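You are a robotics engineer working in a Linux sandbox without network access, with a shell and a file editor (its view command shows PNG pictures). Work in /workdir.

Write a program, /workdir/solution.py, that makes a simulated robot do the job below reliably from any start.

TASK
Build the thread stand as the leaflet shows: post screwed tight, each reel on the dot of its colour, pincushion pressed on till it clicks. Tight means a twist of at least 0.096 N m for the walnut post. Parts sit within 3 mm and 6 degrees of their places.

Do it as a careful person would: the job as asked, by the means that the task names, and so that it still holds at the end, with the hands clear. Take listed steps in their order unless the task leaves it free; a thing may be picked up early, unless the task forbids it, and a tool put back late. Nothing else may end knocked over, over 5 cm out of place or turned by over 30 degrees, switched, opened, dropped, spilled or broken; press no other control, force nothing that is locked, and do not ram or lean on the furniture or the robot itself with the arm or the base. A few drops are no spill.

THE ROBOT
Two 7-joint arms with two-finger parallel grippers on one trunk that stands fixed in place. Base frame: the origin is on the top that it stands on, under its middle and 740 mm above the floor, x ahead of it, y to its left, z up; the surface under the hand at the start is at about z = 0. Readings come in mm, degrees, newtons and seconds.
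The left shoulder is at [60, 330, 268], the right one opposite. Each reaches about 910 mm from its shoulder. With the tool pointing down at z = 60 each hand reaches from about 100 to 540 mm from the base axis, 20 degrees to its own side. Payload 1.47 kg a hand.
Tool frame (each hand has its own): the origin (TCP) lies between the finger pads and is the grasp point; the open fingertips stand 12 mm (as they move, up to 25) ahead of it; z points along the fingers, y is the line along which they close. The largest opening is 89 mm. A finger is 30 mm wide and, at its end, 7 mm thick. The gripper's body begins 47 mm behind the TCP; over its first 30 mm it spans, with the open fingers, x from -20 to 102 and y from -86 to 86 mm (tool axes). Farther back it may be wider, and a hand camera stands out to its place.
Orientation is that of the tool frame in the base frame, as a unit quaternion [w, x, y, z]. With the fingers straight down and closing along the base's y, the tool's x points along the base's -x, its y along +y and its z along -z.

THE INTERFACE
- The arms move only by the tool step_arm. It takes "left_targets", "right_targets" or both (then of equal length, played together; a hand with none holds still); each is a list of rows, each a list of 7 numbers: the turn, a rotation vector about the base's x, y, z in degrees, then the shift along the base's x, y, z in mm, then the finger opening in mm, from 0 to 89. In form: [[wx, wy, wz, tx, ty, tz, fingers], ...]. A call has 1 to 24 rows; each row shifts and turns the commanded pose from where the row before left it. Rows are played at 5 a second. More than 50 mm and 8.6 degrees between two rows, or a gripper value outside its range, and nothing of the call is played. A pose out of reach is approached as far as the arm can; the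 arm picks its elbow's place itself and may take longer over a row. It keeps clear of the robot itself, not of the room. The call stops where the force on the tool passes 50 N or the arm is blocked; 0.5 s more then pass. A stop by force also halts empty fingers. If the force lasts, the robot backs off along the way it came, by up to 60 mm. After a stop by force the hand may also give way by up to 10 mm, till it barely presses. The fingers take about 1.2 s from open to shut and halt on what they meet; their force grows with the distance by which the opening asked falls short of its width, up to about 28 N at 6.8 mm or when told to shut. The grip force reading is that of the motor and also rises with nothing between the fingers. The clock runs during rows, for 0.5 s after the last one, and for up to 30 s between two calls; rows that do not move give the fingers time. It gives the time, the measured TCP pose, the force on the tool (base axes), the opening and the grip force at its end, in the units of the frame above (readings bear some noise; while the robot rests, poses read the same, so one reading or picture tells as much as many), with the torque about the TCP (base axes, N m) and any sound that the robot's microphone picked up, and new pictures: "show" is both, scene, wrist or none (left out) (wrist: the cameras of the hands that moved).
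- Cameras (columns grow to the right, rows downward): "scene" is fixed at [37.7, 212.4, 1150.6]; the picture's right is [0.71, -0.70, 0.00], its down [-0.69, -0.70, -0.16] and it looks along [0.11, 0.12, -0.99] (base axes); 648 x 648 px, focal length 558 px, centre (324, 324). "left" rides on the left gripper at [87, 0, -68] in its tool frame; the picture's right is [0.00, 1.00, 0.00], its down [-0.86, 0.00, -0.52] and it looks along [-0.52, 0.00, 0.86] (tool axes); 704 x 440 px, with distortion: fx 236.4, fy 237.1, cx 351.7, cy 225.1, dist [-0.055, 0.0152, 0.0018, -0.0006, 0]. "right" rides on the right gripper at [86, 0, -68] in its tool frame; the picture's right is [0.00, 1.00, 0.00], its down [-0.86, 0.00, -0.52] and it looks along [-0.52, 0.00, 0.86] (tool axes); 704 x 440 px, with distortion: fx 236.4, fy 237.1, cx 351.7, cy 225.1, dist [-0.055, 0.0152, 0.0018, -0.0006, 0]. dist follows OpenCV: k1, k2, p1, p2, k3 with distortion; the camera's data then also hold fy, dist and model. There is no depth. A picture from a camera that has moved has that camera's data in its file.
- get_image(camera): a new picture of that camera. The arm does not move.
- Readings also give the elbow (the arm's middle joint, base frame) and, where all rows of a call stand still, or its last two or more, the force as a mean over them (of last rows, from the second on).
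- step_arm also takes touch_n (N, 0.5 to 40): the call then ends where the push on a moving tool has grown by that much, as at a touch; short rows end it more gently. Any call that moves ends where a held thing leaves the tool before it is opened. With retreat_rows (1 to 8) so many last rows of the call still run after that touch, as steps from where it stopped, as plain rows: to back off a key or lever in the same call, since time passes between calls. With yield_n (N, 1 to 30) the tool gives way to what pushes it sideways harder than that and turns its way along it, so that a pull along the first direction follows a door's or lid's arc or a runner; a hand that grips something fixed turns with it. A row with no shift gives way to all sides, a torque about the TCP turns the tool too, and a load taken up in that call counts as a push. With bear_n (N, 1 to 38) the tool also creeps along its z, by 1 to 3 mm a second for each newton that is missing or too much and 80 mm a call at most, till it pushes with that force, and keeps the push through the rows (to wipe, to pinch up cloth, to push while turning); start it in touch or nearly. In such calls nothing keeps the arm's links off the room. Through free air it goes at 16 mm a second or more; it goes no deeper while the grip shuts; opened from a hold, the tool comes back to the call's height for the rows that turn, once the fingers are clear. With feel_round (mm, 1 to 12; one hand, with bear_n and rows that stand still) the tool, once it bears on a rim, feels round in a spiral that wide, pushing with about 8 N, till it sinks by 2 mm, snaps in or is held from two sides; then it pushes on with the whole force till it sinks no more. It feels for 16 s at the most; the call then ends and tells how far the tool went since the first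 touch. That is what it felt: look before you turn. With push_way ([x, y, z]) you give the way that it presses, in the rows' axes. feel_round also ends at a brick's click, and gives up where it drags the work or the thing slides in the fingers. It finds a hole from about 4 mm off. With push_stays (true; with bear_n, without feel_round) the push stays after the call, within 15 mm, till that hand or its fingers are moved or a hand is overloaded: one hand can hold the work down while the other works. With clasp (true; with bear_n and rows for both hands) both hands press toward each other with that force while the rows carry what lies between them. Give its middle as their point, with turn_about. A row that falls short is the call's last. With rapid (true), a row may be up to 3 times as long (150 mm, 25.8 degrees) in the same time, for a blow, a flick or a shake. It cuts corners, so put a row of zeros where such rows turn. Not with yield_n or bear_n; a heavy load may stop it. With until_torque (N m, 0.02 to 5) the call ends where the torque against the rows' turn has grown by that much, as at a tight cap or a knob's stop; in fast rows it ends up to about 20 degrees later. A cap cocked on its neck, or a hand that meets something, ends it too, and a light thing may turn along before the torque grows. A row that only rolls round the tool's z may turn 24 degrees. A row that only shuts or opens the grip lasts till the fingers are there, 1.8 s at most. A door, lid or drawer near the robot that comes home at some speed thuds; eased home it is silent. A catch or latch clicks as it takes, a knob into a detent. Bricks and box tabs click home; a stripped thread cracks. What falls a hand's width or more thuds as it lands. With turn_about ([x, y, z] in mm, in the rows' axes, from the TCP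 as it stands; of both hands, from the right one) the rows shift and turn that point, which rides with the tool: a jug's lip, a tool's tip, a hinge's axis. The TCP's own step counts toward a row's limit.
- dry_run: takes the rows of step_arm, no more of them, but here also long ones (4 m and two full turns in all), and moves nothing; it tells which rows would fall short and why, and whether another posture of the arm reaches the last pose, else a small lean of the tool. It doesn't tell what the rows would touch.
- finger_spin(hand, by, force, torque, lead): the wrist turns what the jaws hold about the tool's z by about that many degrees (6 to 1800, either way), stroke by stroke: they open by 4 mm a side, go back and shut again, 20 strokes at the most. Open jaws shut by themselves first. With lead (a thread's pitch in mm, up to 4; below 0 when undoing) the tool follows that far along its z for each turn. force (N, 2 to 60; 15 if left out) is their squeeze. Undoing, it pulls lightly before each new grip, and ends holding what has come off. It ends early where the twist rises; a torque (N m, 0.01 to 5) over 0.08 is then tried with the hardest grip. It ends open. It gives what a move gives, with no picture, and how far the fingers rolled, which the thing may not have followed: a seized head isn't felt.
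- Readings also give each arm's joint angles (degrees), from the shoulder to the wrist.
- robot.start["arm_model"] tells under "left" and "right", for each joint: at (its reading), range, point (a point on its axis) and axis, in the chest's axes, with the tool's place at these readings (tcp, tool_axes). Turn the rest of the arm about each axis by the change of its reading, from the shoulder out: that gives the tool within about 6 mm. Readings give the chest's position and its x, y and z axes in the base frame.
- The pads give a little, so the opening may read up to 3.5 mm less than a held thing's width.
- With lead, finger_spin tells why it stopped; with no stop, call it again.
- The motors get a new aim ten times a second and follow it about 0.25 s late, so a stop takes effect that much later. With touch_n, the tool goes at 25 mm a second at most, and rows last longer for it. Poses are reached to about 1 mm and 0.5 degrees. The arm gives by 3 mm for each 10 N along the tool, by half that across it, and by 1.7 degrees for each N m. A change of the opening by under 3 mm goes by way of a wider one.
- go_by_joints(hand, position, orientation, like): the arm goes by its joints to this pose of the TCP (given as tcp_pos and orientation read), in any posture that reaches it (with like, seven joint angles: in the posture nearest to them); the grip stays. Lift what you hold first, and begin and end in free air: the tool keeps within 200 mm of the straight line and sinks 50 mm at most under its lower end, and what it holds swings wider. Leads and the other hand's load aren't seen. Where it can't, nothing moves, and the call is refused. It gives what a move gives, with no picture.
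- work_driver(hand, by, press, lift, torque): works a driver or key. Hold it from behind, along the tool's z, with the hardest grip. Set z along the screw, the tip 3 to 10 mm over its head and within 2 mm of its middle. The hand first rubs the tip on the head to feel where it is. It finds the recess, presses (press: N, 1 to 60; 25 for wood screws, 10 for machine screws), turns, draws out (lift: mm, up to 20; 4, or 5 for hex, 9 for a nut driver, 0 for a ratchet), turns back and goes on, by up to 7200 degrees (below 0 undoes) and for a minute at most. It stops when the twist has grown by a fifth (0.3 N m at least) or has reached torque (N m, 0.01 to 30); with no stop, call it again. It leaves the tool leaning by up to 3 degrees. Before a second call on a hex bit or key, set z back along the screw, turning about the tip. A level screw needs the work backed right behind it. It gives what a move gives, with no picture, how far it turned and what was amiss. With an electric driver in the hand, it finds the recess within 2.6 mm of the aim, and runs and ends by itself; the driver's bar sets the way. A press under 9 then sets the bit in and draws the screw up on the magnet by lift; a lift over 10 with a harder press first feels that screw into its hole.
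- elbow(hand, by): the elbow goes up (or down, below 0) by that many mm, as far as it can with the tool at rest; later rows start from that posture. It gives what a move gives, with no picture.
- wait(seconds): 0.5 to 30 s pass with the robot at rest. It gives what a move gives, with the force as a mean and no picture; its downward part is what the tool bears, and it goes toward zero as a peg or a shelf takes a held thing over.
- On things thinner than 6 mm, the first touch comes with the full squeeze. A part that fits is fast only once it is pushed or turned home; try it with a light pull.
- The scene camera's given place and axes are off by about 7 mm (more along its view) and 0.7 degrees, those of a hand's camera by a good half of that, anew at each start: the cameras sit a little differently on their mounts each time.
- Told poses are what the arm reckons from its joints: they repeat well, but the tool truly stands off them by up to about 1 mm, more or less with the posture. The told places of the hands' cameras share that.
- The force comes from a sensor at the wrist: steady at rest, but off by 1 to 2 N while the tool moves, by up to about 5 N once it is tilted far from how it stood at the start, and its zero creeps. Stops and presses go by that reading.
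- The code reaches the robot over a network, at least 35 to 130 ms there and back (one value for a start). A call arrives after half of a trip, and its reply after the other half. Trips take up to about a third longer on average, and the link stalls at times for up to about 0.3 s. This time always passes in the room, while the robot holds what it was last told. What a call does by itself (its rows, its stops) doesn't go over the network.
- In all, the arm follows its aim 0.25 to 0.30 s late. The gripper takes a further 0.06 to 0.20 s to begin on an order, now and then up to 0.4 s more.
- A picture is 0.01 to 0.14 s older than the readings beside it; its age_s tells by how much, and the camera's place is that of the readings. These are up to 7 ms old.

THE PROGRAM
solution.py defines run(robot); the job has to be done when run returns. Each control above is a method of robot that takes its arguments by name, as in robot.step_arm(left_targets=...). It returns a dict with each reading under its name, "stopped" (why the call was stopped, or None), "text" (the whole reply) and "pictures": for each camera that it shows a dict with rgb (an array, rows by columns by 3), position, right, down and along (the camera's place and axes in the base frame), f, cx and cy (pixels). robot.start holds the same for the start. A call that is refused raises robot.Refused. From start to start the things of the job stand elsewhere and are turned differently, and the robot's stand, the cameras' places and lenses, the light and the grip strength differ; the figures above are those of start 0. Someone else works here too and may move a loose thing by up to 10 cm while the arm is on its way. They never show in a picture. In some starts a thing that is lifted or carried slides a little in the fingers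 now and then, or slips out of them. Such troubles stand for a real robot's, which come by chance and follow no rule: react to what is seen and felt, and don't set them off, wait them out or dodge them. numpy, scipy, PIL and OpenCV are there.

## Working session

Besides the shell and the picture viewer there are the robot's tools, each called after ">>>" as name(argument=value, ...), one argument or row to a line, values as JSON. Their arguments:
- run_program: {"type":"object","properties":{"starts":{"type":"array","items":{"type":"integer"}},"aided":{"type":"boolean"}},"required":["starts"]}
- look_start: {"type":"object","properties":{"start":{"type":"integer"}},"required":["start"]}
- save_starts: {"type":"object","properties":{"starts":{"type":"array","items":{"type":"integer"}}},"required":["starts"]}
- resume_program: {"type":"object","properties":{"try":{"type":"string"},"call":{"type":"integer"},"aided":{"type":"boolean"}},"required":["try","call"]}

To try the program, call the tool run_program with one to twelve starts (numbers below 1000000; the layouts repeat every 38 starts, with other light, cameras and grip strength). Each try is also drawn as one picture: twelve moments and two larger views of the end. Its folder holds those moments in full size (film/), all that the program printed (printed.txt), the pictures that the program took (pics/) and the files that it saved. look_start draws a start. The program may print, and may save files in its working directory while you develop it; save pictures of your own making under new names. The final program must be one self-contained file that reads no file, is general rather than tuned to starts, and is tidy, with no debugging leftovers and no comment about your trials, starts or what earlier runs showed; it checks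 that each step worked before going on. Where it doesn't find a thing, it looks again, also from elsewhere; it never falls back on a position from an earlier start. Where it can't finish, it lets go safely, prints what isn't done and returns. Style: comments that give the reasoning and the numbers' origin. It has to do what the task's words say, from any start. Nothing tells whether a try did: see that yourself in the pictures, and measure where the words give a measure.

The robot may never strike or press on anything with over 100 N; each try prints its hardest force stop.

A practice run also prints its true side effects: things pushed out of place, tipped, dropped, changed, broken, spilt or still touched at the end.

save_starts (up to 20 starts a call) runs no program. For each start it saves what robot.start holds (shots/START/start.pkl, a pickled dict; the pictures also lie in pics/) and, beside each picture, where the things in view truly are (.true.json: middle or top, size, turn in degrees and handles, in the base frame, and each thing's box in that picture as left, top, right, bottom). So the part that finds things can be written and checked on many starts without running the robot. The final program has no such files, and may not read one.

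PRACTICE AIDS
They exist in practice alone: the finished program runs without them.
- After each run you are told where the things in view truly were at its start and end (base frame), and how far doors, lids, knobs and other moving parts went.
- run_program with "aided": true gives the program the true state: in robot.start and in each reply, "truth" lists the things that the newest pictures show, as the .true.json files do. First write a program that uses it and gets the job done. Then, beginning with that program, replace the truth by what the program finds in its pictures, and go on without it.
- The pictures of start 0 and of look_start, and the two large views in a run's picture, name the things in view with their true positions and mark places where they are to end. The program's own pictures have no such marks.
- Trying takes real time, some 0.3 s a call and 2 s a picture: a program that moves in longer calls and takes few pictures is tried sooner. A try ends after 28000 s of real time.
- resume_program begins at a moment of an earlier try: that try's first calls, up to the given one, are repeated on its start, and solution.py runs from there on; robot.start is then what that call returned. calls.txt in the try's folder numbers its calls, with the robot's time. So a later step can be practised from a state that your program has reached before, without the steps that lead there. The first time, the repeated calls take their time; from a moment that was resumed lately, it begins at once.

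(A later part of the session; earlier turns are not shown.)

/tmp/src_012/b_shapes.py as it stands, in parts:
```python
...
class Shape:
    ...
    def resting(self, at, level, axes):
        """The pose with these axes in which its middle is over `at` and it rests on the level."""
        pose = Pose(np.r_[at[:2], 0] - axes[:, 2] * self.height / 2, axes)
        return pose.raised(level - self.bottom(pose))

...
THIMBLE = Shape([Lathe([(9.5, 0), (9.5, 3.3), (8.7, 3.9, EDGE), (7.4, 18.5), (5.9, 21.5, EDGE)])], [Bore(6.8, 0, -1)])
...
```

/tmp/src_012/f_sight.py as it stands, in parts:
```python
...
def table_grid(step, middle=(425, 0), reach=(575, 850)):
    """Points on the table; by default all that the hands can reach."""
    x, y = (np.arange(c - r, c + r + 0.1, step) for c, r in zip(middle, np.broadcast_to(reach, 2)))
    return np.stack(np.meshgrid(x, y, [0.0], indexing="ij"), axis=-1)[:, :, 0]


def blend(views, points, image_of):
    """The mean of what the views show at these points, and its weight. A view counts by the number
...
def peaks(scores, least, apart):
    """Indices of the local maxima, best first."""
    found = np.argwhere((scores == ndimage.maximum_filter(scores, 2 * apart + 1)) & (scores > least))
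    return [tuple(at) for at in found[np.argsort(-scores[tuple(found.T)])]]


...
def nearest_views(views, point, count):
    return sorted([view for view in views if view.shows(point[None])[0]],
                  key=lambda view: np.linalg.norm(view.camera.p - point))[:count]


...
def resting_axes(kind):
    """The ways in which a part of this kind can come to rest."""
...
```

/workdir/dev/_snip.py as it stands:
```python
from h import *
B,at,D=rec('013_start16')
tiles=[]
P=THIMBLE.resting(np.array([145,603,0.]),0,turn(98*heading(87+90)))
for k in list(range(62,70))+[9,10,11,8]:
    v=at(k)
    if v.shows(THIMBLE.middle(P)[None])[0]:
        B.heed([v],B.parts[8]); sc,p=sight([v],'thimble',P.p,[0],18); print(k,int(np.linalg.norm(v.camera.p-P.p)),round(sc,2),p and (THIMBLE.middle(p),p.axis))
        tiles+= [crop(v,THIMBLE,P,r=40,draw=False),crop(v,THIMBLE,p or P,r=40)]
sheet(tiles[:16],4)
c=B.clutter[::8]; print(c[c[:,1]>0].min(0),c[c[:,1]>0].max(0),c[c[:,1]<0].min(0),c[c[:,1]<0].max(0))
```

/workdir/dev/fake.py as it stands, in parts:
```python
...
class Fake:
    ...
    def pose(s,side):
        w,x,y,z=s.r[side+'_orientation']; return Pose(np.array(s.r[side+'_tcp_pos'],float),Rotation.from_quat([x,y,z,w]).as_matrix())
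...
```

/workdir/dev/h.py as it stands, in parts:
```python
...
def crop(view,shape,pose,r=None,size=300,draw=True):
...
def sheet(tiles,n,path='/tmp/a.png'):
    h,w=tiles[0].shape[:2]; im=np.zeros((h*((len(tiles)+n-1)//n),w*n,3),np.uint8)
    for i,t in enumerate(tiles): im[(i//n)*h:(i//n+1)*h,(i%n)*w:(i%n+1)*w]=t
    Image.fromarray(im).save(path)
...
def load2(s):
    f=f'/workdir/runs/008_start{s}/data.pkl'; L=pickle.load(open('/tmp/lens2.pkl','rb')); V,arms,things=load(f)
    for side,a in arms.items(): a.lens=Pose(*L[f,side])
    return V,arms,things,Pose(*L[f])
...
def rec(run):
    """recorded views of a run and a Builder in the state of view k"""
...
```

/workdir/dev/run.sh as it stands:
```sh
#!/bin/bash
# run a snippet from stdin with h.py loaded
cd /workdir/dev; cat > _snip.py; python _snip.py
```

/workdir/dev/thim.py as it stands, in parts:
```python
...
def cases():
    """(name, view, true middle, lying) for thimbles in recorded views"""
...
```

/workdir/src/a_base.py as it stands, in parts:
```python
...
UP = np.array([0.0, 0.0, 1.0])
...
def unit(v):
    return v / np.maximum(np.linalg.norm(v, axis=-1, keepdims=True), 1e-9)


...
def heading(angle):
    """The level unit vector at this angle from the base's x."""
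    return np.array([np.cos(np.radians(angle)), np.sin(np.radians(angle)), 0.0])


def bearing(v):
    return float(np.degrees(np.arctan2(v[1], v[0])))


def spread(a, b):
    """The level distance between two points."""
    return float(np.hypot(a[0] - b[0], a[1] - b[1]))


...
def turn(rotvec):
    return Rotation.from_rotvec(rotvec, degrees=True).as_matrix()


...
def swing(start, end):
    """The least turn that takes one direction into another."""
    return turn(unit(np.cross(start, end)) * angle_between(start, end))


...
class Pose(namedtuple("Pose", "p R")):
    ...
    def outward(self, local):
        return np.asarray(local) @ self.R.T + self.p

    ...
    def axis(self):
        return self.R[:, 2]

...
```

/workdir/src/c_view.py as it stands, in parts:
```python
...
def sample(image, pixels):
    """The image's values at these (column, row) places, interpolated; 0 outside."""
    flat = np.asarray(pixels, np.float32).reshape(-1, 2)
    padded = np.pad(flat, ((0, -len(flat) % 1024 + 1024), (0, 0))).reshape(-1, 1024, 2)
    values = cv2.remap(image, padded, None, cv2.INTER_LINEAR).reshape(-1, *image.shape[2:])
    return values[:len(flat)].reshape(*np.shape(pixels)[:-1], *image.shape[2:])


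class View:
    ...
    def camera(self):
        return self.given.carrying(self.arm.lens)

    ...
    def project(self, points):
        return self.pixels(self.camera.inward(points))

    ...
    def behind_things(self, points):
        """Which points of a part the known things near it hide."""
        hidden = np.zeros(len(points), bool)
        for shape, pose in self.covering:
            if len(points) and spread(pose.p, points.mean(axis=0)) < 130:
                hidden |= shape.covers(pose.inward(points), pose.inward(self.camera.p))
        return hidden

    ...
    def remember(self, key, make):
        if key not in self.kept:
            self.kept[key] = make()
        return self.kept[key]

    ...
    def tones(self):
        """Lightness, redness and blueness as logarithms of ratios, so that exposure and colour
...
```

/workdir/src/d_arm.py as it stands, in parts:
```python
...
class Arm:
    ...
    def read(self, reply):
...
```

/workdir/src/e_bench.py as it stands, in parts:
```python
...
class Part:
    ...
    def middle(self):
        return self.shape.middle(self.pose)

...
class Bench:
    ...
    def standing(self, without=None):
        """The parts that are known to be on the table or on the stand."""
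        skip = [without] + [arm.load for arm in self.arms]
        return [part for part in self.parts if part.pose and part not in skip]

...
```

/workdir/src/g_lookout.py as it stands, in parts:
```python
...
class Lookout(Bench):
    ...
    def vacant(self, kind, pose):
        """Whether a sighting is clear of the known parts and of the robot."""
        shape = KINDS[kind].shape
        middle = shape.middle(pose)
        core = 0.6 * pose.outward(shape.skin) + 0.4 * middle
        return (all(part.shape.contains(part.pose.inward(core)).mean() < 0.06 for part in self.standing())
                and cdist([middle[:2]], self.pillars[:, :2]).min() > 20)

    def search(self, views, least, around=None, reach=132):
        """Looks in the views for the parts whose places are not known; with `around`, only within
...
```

View /tmp/a.png

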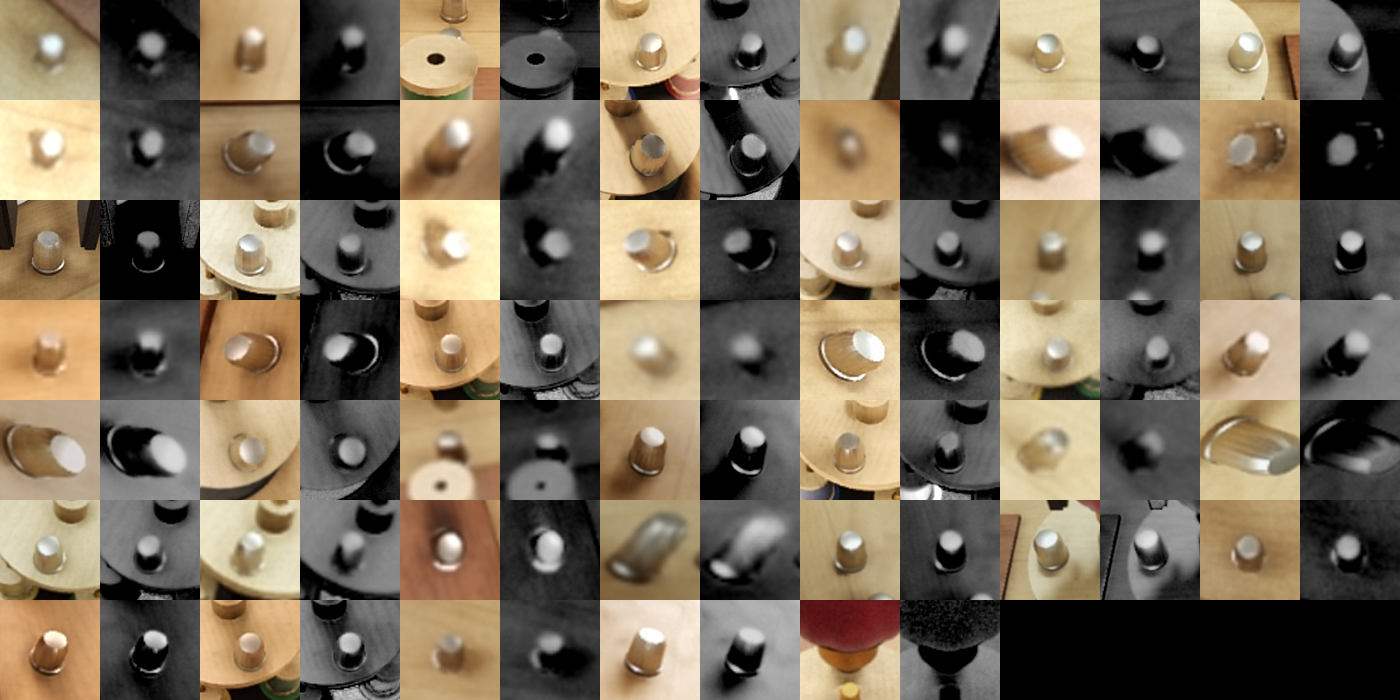

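```bash
cd /workdir; cat > dev/thim2.py <<'E'
from thim import *
import h
from collections import defaultdict
def mirror_points():
    lathe=THIMBLE.solids[0]; r,z=np.r_[0,lathe.r,0],np.r_[0,lathe.z,lathe.z[-1]]
    P,N,A=[],[],[]
    for r0,r1,z0,z1 in zip(r,r[1:],z,z[1:]):
        L=np.hypot(r1-r0,z1-z0); n=max(1,round(L/3))
        for s in (np.arange(n)+.5)/n:
            rr=r0+s*(r1-r0); m=int(2*np.pi*rr/2.5)+3
            for a in np.arange(m)*360/m:
                P.append(rr*heading(a)+(z0+s*(z1-z0))*UP); N.append(((z1-z0)*heading(a)-(r1-r0)*UP)/L); A.append(2*np.pi*rr/m*L/n)
    return np.array(P),np.array(N),np.array(A)
MP,MN,MA=mirror_points()
def gleam(view,pose,shifts):
    pts,nrm=pose.outward(MP),MN@pose.R.T; middle=THIMBLE.middle(pose)
    sight=unit(middle-view.camera.p); facing=-(nrm@sight)
    steel=np.where(MP[:,2]==0,0.5,((sight+2*facing[:,None]*nrm)[:,2]*2+0.4).clip(0,1))
    ring=middle+17*np.array([heading(a) for a in range(0,360,12)])@swing(UP,sight).T
    w=(MA*facing)[facing>0]; w=np.r_[w/w.sum(),np.full(len(ring),RW/len(ring))]; w/=w.sum()
    pts=np.vstack([pts[facing>0],ring]); steel=np.r_[steel[facing>0],np.zeros(len(ring))]
    px=view.project(pts)+(view.project(middle+shifts)-view.project(middle))[:,None]
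    blue=sample(view.remember('blue',lambda:np.ascontiguousarray(view.tones[...,2])),px)
    steel=steel-w@steel; blue=blue-(blue@w)[:,None]
    return blue@(w*steel)/np.sqrt((w@steel**2+1e-3)*(blue**2@w+0.04**2))
RW=0.7
old=h.agreement
W=[0.5]
def new(views,shape,pose,shifts,step):
    e=old(views,shape,pose,shifts,step)
    if shape is not THIMBLE or not W[0]: return e
    return (1-W[0])*e+W[0]*np.mean([gleam(v,pose,shifts) for v in views],axis=0)
h.agreement=new
if __name__=='__main__':
    random.seed(2); R=defaultdict(list); F=defaultdict(list)
    for run,k,v,c,q,B in cases():
        lying=c[2]<10 or 15<c[2]<18; d=np.linalg.norm(c-v.camera.p)
        if c[2]>60 or (not lying and random.random()<.85): continue
        v.covering=[(p.shape,p.pose) for p in B.standing() if p.kind!='thimble']
        if v.behind_things(c[None]+np.zeros((2,3))).any(): continue
        lev=0 if c[2]<14 else 8
        for W[0] in (0,.5,.65):
            sc,p=sight([v],'thimble',c*[1,1,0]+[5,-4,0],[lev],18)
            R[lying,d<300,W[0]].append((sc,99 if p is None else np.linalg.norm(THIMBLE.middle(p)-c),p is not None and (abs(p.axis[2])<.5)==lying and p.axis[2]>-.5))
        if random.random()<.3:
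            grid=table_grid(6); t=blend([v],grid+15*UP,lambda v:v.texture)[0][...,1]*(cKDTree(B.top).query(grid)[0]<4)*(np.linalg.norm(grid-v.camera.p,axis=-1)<600)
            T=np.array([q['centre'] for q in v.rec['truth'] if any(n in q['name'] for n in('reel','thimble','post','cushion'))])
            S=[grid[i] for i in peaks(t,.3,4) if np.linalg.norm((T-grid[i])[:,:2],axis=1).min()>50]
            for s in random.sample(S,min(5,len(S))):
                for W[0] in (0,.5,.65):
                    sc,p=sight([v],'thimble',s,[0],27); F[W[0]].append(sc if p and B.vacant('thimble',p) else 0)
    for k,r in sorted(R.items()):
        r=np.array(r,float); print('lying,near,w',*k,len(r),'score',np.percentile(r[:,0],[0,10,50]),'err',np.percentile(r[:,1],[50,90,100]),'right',r[:,2].mean().round(2))
    for k,f in F.items(): print('false',k,len(f),np.percentile(f,[50,90,97,100]))
E
cd dev; time python thim2.py
```

```text
lying,near,w False False 0 128 score [0.   0.34 0.49] err [ 1.76 13.55 99.  ] right 0.77
lying,near,w False False 0.5 128 score [0.   0.4  0.53] err [ 1.7   6.47 99.  ] right 0.75
lying,near,w False False 0.65 128 score [0.   0.41 0.56] err [ 1.71  8.13 99.  ] right 0.68
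lying,near,w False True 0 28 score [0.   0.35 0.62] err [ 2.01 15.97 99.  ] right 0.82
lying,near,w False True 0.5 28 score [0.46 0.55 0.67] err [1.87 4.8  5.99] right 0.96
lying,near,w False True 0.65 28 score [0.51 0.56 0.67] err [ 2.18  5.94 27.69] right 0.86
lying,near,w True False 0 27 score [0.32 0.34 0.42] err [10.54 18.01 22.82] right 0.7
lying,near,w True False 0.5 27 score [0.27 0.32 0.44] err [ 5.9  16.48 22.22] right 0.33
lying,near,w True False 0.65 27 score [0.26 0.33 0.46] err [ 6.58 17.97 22.61] right 0.33
lying,near,w True True 0 4 score [0.34 0.35 0.44] err [ 4.94 12.24 14.73] right 0.25
lying,near,w True True 0.5 4 score [0.38 0.4  0.51] err [2.88 4.17 4.54] right 0.75
lying,near,w True True 0.65 4 score [0.42 0.44 0.55] err [2.88 3.84 4.07] right 0.75
false 0 286 [0.   0.41 0.47 0.53]
false 0.5 286 [0.   0.37 0.43 0.54]
false 0.65 286 [0.   0.43 0.46 0.59]
real	2m25.737s
user	2m24.561s
sys	0m1.480s
```

```bash
cd /workdir; cat > /tmp/s.py <<'E'
from thim2 import *
import thim2
B,at,D=rec('013_start16'); V=[at(k,False) for k in (63,64,65,66,67,68,8,10)]
best=max(((np.mean([gleam(v,p,np.zeros((1,3)))[0] for v in V[:6]]),p) for a in range(0,360,10) for dx in(-1,0,1,2,3) for dy in (-2,-1,0,1) for p in [THIMBLE.resting(np.array([145+dx,603+dy,0.]),0,turn(98*heading(a)))]),key=lambda q:q[0])
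P=best[1]; print(best[0],THIMBLE.middle(P),P.axis)
tiles=[]
for v in V:
    z=np.zeros((1,3)); sh=table_grid(3,(0,0),18).reshape(-1,3); U=THIMBLE.resting(THIMBLE.middle(P),0,np.eye(3))
    print('true',gleam(v,P,z),old([v],THIMBLE,P,z,1),old([v],THIMBLE,P,z,3),'upright',gleam(v,U,sh).max().round(2),new([v],THIMBLE,U,sh,3).max().round(2))
    r=25*236/np.linalg.norm(v.camera.p-P.p)
    a=crop(v,THIMBLE,P,r=r,size=200); rgb=v.rgb; v.rgb=np.dstack([(v.tones[...,2]*400+60).clip(0,255).astype(np.uint8)]*3); b=crop(v,THIMBLE,P,r=r,size=200,draw=False)
    im=np.zeros_like(rgb)+30; pts,nrm=P.outward(MP),MN@P.R.T; s=unit(THIMBLE.middle(P)-v.camera.p); f=-(nrm@s); st=np.where(MP[:,2]==0,0.5,((s+2*f[:,None]*nrm)[:,2]*2+0.4).clip(0,1))
    for q,t in zip(v.project(pts[f>0]),st[f>0]): cv2.circle(im,(int(round(q[0])),int(round(q[1]))),1,(int(60+190*t),)*3,-1)
    v.rgb=im; c=crop(v,THIMBLE,P,r=r,size=200,draw=False); v.rgb=rgb; tiles+=[a,b,c]
sheet(tiles,6)
E
dev/run.sh < /tmp/s.py
```

```text
0.6527377416380113 [147.   601.     8.11] [-0.99  0.   -0.14]
true [0.58] [0.19] [0.22] upright 0.49 0.31
true [0.65] [0.28] [0.26] upright 0.6 0.44
true [0.38] [0.42] [0.4] upright 0.48 0.38
true [0.72] [0.34] [0.35] upright 0.61 0.44
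true [0.76] [0.34] [0.32] upright 0.6 0.41
true [0.81] [0.35] [0.34] upright 0.6 0.54
true [0.17] [0.36] [0.36] upright 0.4 0.39
true [0.81] [0.37] [0.37] upright 0.61 0.36
```

View /tmp/a.png

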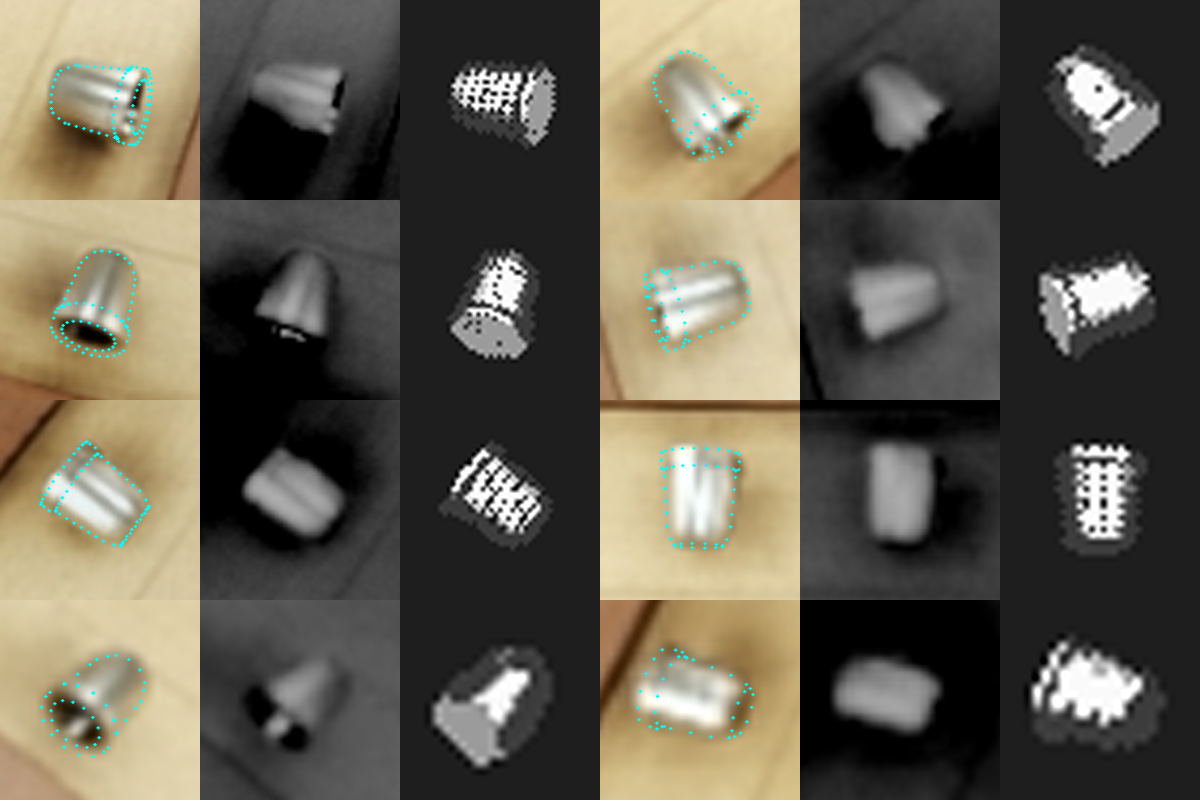

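```bash
cd /workdir/dev; python - <<'E'
s=open('thim2.py').read()
s=s.replace("steel=np.where(MP[:,2]==0,0.5,((sight+2*facing[:,None]*nrm)[:,2]*2+0.4).clip(0,1))","steel=((sight+2*facing[:,None]*nrm)[:,2]*2+OFF[0]).clip(0,1)")
s=s.replace("    steel=steel-w@steel;","    blue=np.maximum(blue,np.median(blue[:,-len(ring):],axis=1,keepdims=True)-CL[0])\n    steel=steel-w@steel;")
s=s.replace("RW=0.7","RW=0.7; OFF=[.7]; CL=[0.03]")
open('thim2.py','w').write(s)
E
cat > thim3.py <<'E'
from thim2 import *
import thim2
C=[]
random.seed(3)
for run,k,v,c,q,B in cases():
    lying=run.endswith('16') and spread(c,[145,603])<8
    if c[2]>60 or c[2] not in (11,19,9) or (c[2]==9)!=lying or (not lying and random.random()<.88): continue
    v.covering=[(p.shape,p.pose) for p in B.standing() if p.kind!='thimble']
    if v.behind_things(c[None]+np.zeros((2,3))).any(): continue
    lev=0 if c[2]<14 else 8; sh=table_grid(3,(0,0),15).reshape(-1,3)
    poses=[THIMBLE.resting(c+[1,1,0],lev,ax) for ax in resting_axes('thimble')]
    C.append((lying,np.linalg.norm(c-v.camera.p)<350,v,poses,sh,[old([v],THIMBLE,p,sh,3) for p in poses])); v.tones; v.kept={'tones':v.kept['tones']}
print(len(C))
for OFF[0],CL[0],thim2.RW in ((.4,9,.7),(.7,9,.7),(.7,.03,.7),(1.0,.03,.7),(.7,0,.7),(.7,.1,.7),(.7,.03,1.5),(1.3,.03,.7)):
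    R=defaultdict(list)
    for lying,near,v,poses,sh,E in C:
        G=np.array([gleam(v,p,sh) for p in poses])
        for w in (.5,.7):
            S=(1-w)*np.array(E)+w*G; good=np.array([(p.axis@[-1,0,0]>.85) if lying else p.axis[2]>.9 for p in poses])[:,None]&(np.linalg.norm(sh,axis=1)<7)
            R[w,lying,near].append((S[good].max(),S[good].max()-S[~good].max()))
    print(OFF,CL,thim2.RW,'; '.join(f"{k[0]}{'UL'[k[1]]}{'fn'[int(k[2])]} {np.median(r,axis=0)[0]:.2f} m{np.median(r,axis=0)[1]:.2f} {np.mean(np.array(r)[:,1]>0):.2f}" for k,r in sorted(R.items())),flush=True)
E
time python thim3.py
```

```text
136
[0.4] [9] 0.7 0.5Uf 0.50 m-0.02 0.34; 0.5Un 0.51 m0.02 0.62; 0.5Lf 0.41 m-0.02 0.38; 0.5Ln 0.51 m-0.07 0.29; 0.7Uf 0.50 m-0.05 0.19; 0.7Un 0.54 m-0.00 0.46; 0.7Lf 0.44 m-0.02 0.25; 0.7Ln 0.61 m-0.04 0.29
[0.7] [9] 0.7 0.5Uf 0.50 m-0.02 0.34; 0.5Un 0.51 m0.01 0.58; 0.5Lf 0.41 m-0.02 0.33; 0.5Ln 0.52 m-0.06 0.29; 0.7Uf 0.52 m-0.04 0.19; 0.7Un 0.55 m-0.02 0.46; 0.7Lf 0.44 m-0.03 0.21; 0.7Ln 0.62 m-0.03 0.29
[0.7] [0.03] 0.7 0.5Uf 0.54 m0.00 0.51; 0.5Un 0.56 m0.04 0.69; 0.5Lf 0.46 m-0.02 0.29; 0.5Ln 0.52 m-0.06 0.29; 0.7Uf 0.59 m-0.01 0.42; 0.7Un 0.61 m0.01 0.58; 0.7Lf 0.50 m-0.04 0.21; 0.7Ln 0.63 m-0.02 0.43
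[1.0] [0.03] 0.7 0.5Uf 0.54 m0.00 0.53; 0.5Un 0.55 m0.04 0.65; 0.5Lf 0.44 m-0.03 0.12; 0.5Ln 0.52 m-0.05 0.29; 0.7Uf 0.59 m-0.02 0.38; 0.7Un 0.61 m0.00 0.54; 0.7Lf 0.48 m-0.04 0.21; 0.7Ln 0.63 m-0.01 0.43
[0.7] [0] 0.7 0.5Uf 0.54 m0.01 0.59; 0.5Un 0.56 m0.04 0.77; 0.5Lf 0.44 m-0.02 0.29; 0.5Ln 0.52 m-0.06 0.29; 0.7Uf 0.59 m-0.00 0.47; 0.7Un 0.61 m0.01 0.65; 0.7Lf 0.48 m-0.03 0.21; 0.7Ln 0.63 m-0.01 0.43
[0.7] [0.1] 0.7 0.5Uf 0.53 m-0.01 0.43; 0.5Un 0.55 m0.03 0.62; 0.5Lf 0.46 m-0.03 0.29; 0.5Ln 0.52 m-0.06 0.29; 0.7Uf 0.56 m-0.03 0.24; 0.7Un 0.59 m0.01 0.58; 0.7Lf 0.50 m-0.04 0.21; 0.7Ln 0.62 m-0.02 0.29
[0.7] [0.03] 1.5 0.5Uf 0.53 m-0.00 0.49; 0.5Un 0.54 m0.04 0.73; 0.5Lf 0.44 m-0.02 0.25; 0.5Ln 0.51 m-0.06 0.29; 0.7Uf 0.57 m-0.01 0.38; 0.7Un 0.59 m0.01 0.62; 0.7Lf 0.47 m-0.03 0.21; 0.7Ln 0.62 m-0.02 0.29
[1.3] [0.03] 0.7 0.5Uf 0.53 m-0.01 0.43; 0.5Un 0.53 m0.02 0.65; 0.5Lf 0.42 m-0.04 0.12; 0.5Ln 0.52 m-0.05 0.29; 0.7Uf 0.58 m-0.02 0.35; 0.7Un 0.57 m0.01 0.69; 0.7Lf 0.46 m-0.04 0.21; 0.7Ln 0.62 m-0.01 0.29
real	0m58.753s
user	0m55.852s
sys	0m3.206s
```

```bash
cd /workdir/dev; cat > /tmp/s.py <<'E'
from thim2 import *
import thim2
CL[0]=0; OFF[0]=.6
def show(tag,V,c,lev=0):
    sh=table_grid(1.5,(0,0),12).reshape(-1,3)
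    poses=[THIMBLE.resting(c,lev,ax) for ax in resting_axes('thimble')]
    E=np.array([old(V,THIMBLE,p,sh,3) for p in poses]); G=np.array([np.mean([gleam(v,p,sh) for v in V],axis=0) for p in poses]); S=.5*E+.5*G
    out=[]
    for i in np.argsort(-S.max(1))[:4]:
        j=S[i].argmax(); p=poses[i]; out.append(f"{'up' if p.axis[2]>.9 else 'down' if p.axis[2]<-.9 else int(bearing(p.axis))} {S[i,j]:.2f}({E[i,j]:.2f},{G[i,j]:.2f}) {sh[j][:2]}")
    print(tag,' | '.join(out))
B,at,D=rec('013_start16'); c=np.array([145,603,0.])
for k in (63,64,65,66,67,68,8,10): show(k,[at(k,False)],c)
V=[at(k,False) for k in range(64,69)]; show('5',V,c); show('3',nearest_views(V,c,3),c)
V=[at(k,False) for k in range(23)]; show('far',nearest_views(V,c,3),c)
for s in (11,12,32):
    V,arms,things,foot=load2(s)
    for t in things:
        if 'thimble' in t['name'] and t['centre'][2] in (9,17):
            c=np.array(t['centre'],float); print(s,c,t['yaw']); lev=c[2]-9
            far=[v for v in V if np.linalg.norm(v.camera.p-c)>330]
            show('far',nearest_views(far,c,3),c,lev)
            for v in nearest_views(V,c,3): show(int(np.linalg.norm(v.camera.p-c)),[v],c,lev)
E
./run.sh < /tmp/s.py
```

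```text
63 70 0.53(0.37,0.70) [ 3.  -4.5] | down 0.51(0.28,0.74) [ 4.5 -7.5] | 90 0.50(0.38,0.62) [ 1.5 -4.5] | 170 0.49(0.28,0.69) [1.5 0. ]
64 down 0.63(0.51,0.76) [ 7.5 -4.5] | -30 0.50(0.29,0.71) [ 3. -3.] | -50 0.50(0.33,0.68) [ 4.5 -3. ] | 170 0.50(0.24,0.75) [ 3. -3.]
65 170 0.55(0.36,0.75) [ 3.  -1.5] | -170 0.51(0.29,0.73) [ 3.  -1.5] | down 0.51(0.35,0.67) [ 9.  -1.5] | -50 0.44(0.35,0.52) [ 4.5 -1.5]
66 down 0.60(0.50,0.70) [4.5 1.5] | 170 0.54(0.33,0.75) [ 3.  -1.5] | -170 0.51(0.25,0.77) [ 3. -3.] | 9 0.49(0.31,0.68) [ 1.5 -3. ]
67 down 0.64(0.48,0.79) [0.  1.5] | 170 0.59(0.39,0.80) [ 3.  -1.5] | -170 0.58(0.38,0.77) [ 4.5 -1.5] | 9 0.57(0.31,0.83) [ 1.5 -1.5]
68 down 0.67(0.59,0.76) [ 0.  -1.5] | 170 0.60(0.39,0.82) [ 3.  -1.5] | -170 0.59(0.37,0.82) [ 3.  -1.5] | 149 0.56(0.42,0.71) [ 3. -3.]
8 170 0.45(0.33,0.57) [ 3. -3.] | -170 0.45(0.32,0.59) [ 3. -3.] | up 0.45(0.39,0.51) [ 7.5 -1.5] | 149 0.37(0.23,0.50) [ 1.5 -3. ]
10 down 0.63(0.40,0.86) [-3.  3.] | 170 0.61(0.40,0.83) [ 3.  -1.5] | -170 0.60(0.35,0.85) [ 3.  -1.5] | 149 0.55(0.33,0.76) [3. 0.]
5 170 0.55(0.34,0.77) [ 3.  -1.5] | -170 0.53(0.28,0.78) [ 3.  -1.5] | 9 0.48(0.26,0.71) [ 1.5 -1.5] | -10 0.48(0.27,0.69) [ 1.5 -1.5]
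3 170 0.58(0.38,0.79) [ 3.  -1.5] | -170 0.56(0.32,0.79) [ 3.  -1.5] | 9 0.50(0.26,0.74) [ 1.5 -1.5] | -10 0.49(0.26,0.72) [ 3.  -1.5]
far -170 0.46(0.32,0.61) [ 3.  -1.5] | 170 0.43(0.29,0.57) [ 3.  -1.5] | 9 0.40(0.26,0.55) [ 3.  -1.5] | 29 0.40(0.23,0.56) [ 3.  -1.5]
11 [203. 610.   9.] -64.0
far 29 0.56(0.31,0.80) [0. 0.] | 49 0.51(0.22,0.79) [0.  1.5] | 9 0.50(0.24,0.76) [-1.5  0. ] | -149 0.48(0.17,0.79) [0.  1.5]
436 29 0.59(0.37,0.81) [0.  1.5] | down 0.56(0.35,0.78) [4.5 3. ] | 49 0.55(0.32,0.77) [-1.5  0. ] | 9 0.53(0.32,0.74) [0.  1.5]
477 29 0.60(0.37,0.82) [0. 0.] | down 0.56(0.28,0.84) [0. 6.] | 49 0.54(0.29,0.79) [0.  1.5] | 9 0.54(0.29,0.80) [-1.5  0. ]
504 down 0.55(0.30,0.80) [-6.  6.] | -170 0.54(0.28,0.79) [0.  1.5] | 29 0.51(0.20,0.82) [-1.5  1.5] | 170 0.50(0.26,0.73) [-1.5  1.5]
12 [150. 584.   9.] 97.0
far -170 0.47(0.35,0.59) [3.  1.5] | 170 0.42(0.30,0.54) [4.5 1.5] | 29 0.38(0.22,0.55) [3.  1.5] | -149 0.38(0.15,0.61) [4.5 3. ]
471 up 0.52(0.43,0.60) [9.  1.5] | -170 0.50(0.32,0.69) [4.5 1.5] | 170 0.49(0.20,0.78) [6. 0.] | down 0.45(0.29,0.61) [12.  3.]
488 down 0.62(0.37,0.87) [0. 9.] | -170 0.59(0.35,0.84) [3.  1.5] | 9 0.55(0.30,0.81) [1.5 1.5] | 170 0.55(0.30,0.81) [3. 3.]
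498 -170 0.42(0.32,0.53) [3.  7.5] | down 0.42(0.43,0.40) [ 1.5 -6. ] | 170 0.41(0.39,0.44) [6.  7.5] | -10 0.37(0.32,0.42) [ 0.  10.5]
32 [103. 527.   9.] 89.0
far -170 0.55(0.37,0.73) [ 1.5 -1.5] | 170 0.51(0.31,0.72) [1.5 0. ] | 29 0.48(0.25,0.71) [ 0.  -1.5] | 9 0.48(0.25,0.71) [ 1.5 -1.5]
485 -170 0.55(0.40,0.70) [-1.5  4.5] | 90 0.52(0.30,0.74) [ 3.  -4.5] | -70 0.51(0.41,0.62) [-1.5 -1.5] | 170 0.51(0.39,0.62) [-1.5  4.5]
501 down 0.71(0.52,0.89) [-1.5  6. ] | 170 0.62(0.45,0.79) [ 1.5 -1.5] | -170 0.61(0.41,0.80) [ 3.  -1.5] | 149 0.58(0.39,0.76) [1.5 0. ]
508 -170 0.56(0.42,0.69) [ 3.  -1.5] | 170 0.50(0.31,0.69) [ 1.5 -1.5] | up 0.50(0.43,0.57) [6. 0.] | down 0.48(0.32,0.63) [6.  1.5]
```

```bash
cd /workdir; grep -H -E 'thimble.* (17[0-9]|180)\.[0-9]+( |$)' runs/010*/log.txt runs/009*/log.txt | cut -c1-130 | head -6; cat > /tmp/s.py <<'E'
from thim2 import *
import re
for f in glob.glob('/workdir/runs/010*/log.txt'):
    m=[re.search(r'v(\d+) (?:found|examine) thimble [^\[]*\[(\S+) (\S+) (\S+)\] 1[78]\d\.',l) for l in open(f)]; m=[q for q in m if q]
    if m and not f.endswith('16/log.txt'):
        k=int(m[0][1]); c=np.array([float(m[0][i]) for i in (2,3,4)]); B,at,D=rec(f.split('/')[-2]); tiles=[]
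        P=THIMBLE.resting(c,0,turn([180,0,0]))
        for j in range(k-4,min(k+4,len(D['views']))):
            v=at(j,False); r=25*236/np.linalg.norm(v.camera.p-P.p); sh=table_grid(1,(0,0),3).reshape(-1,3)
            print(f[-20:],j,gleam(v,P,sh).max().round(2),old([v],THIMBLE,P,sh,1).max().round(2))
            a=crop(v,THIMBLE,P,r=r,size=150,draw=False); v.tones; v.rgb=np.dstack([(v.tones[...,2]*400+60).clip(0,255).astype(np.uint8)]*3); tiles+=[a,crop(v,THIMBLE,P,r=r,size=150,draw=False)]
        sheet(tiles,8); break
E
dev/run.sh < /tmp/s.py
```

```text
(no output)
```

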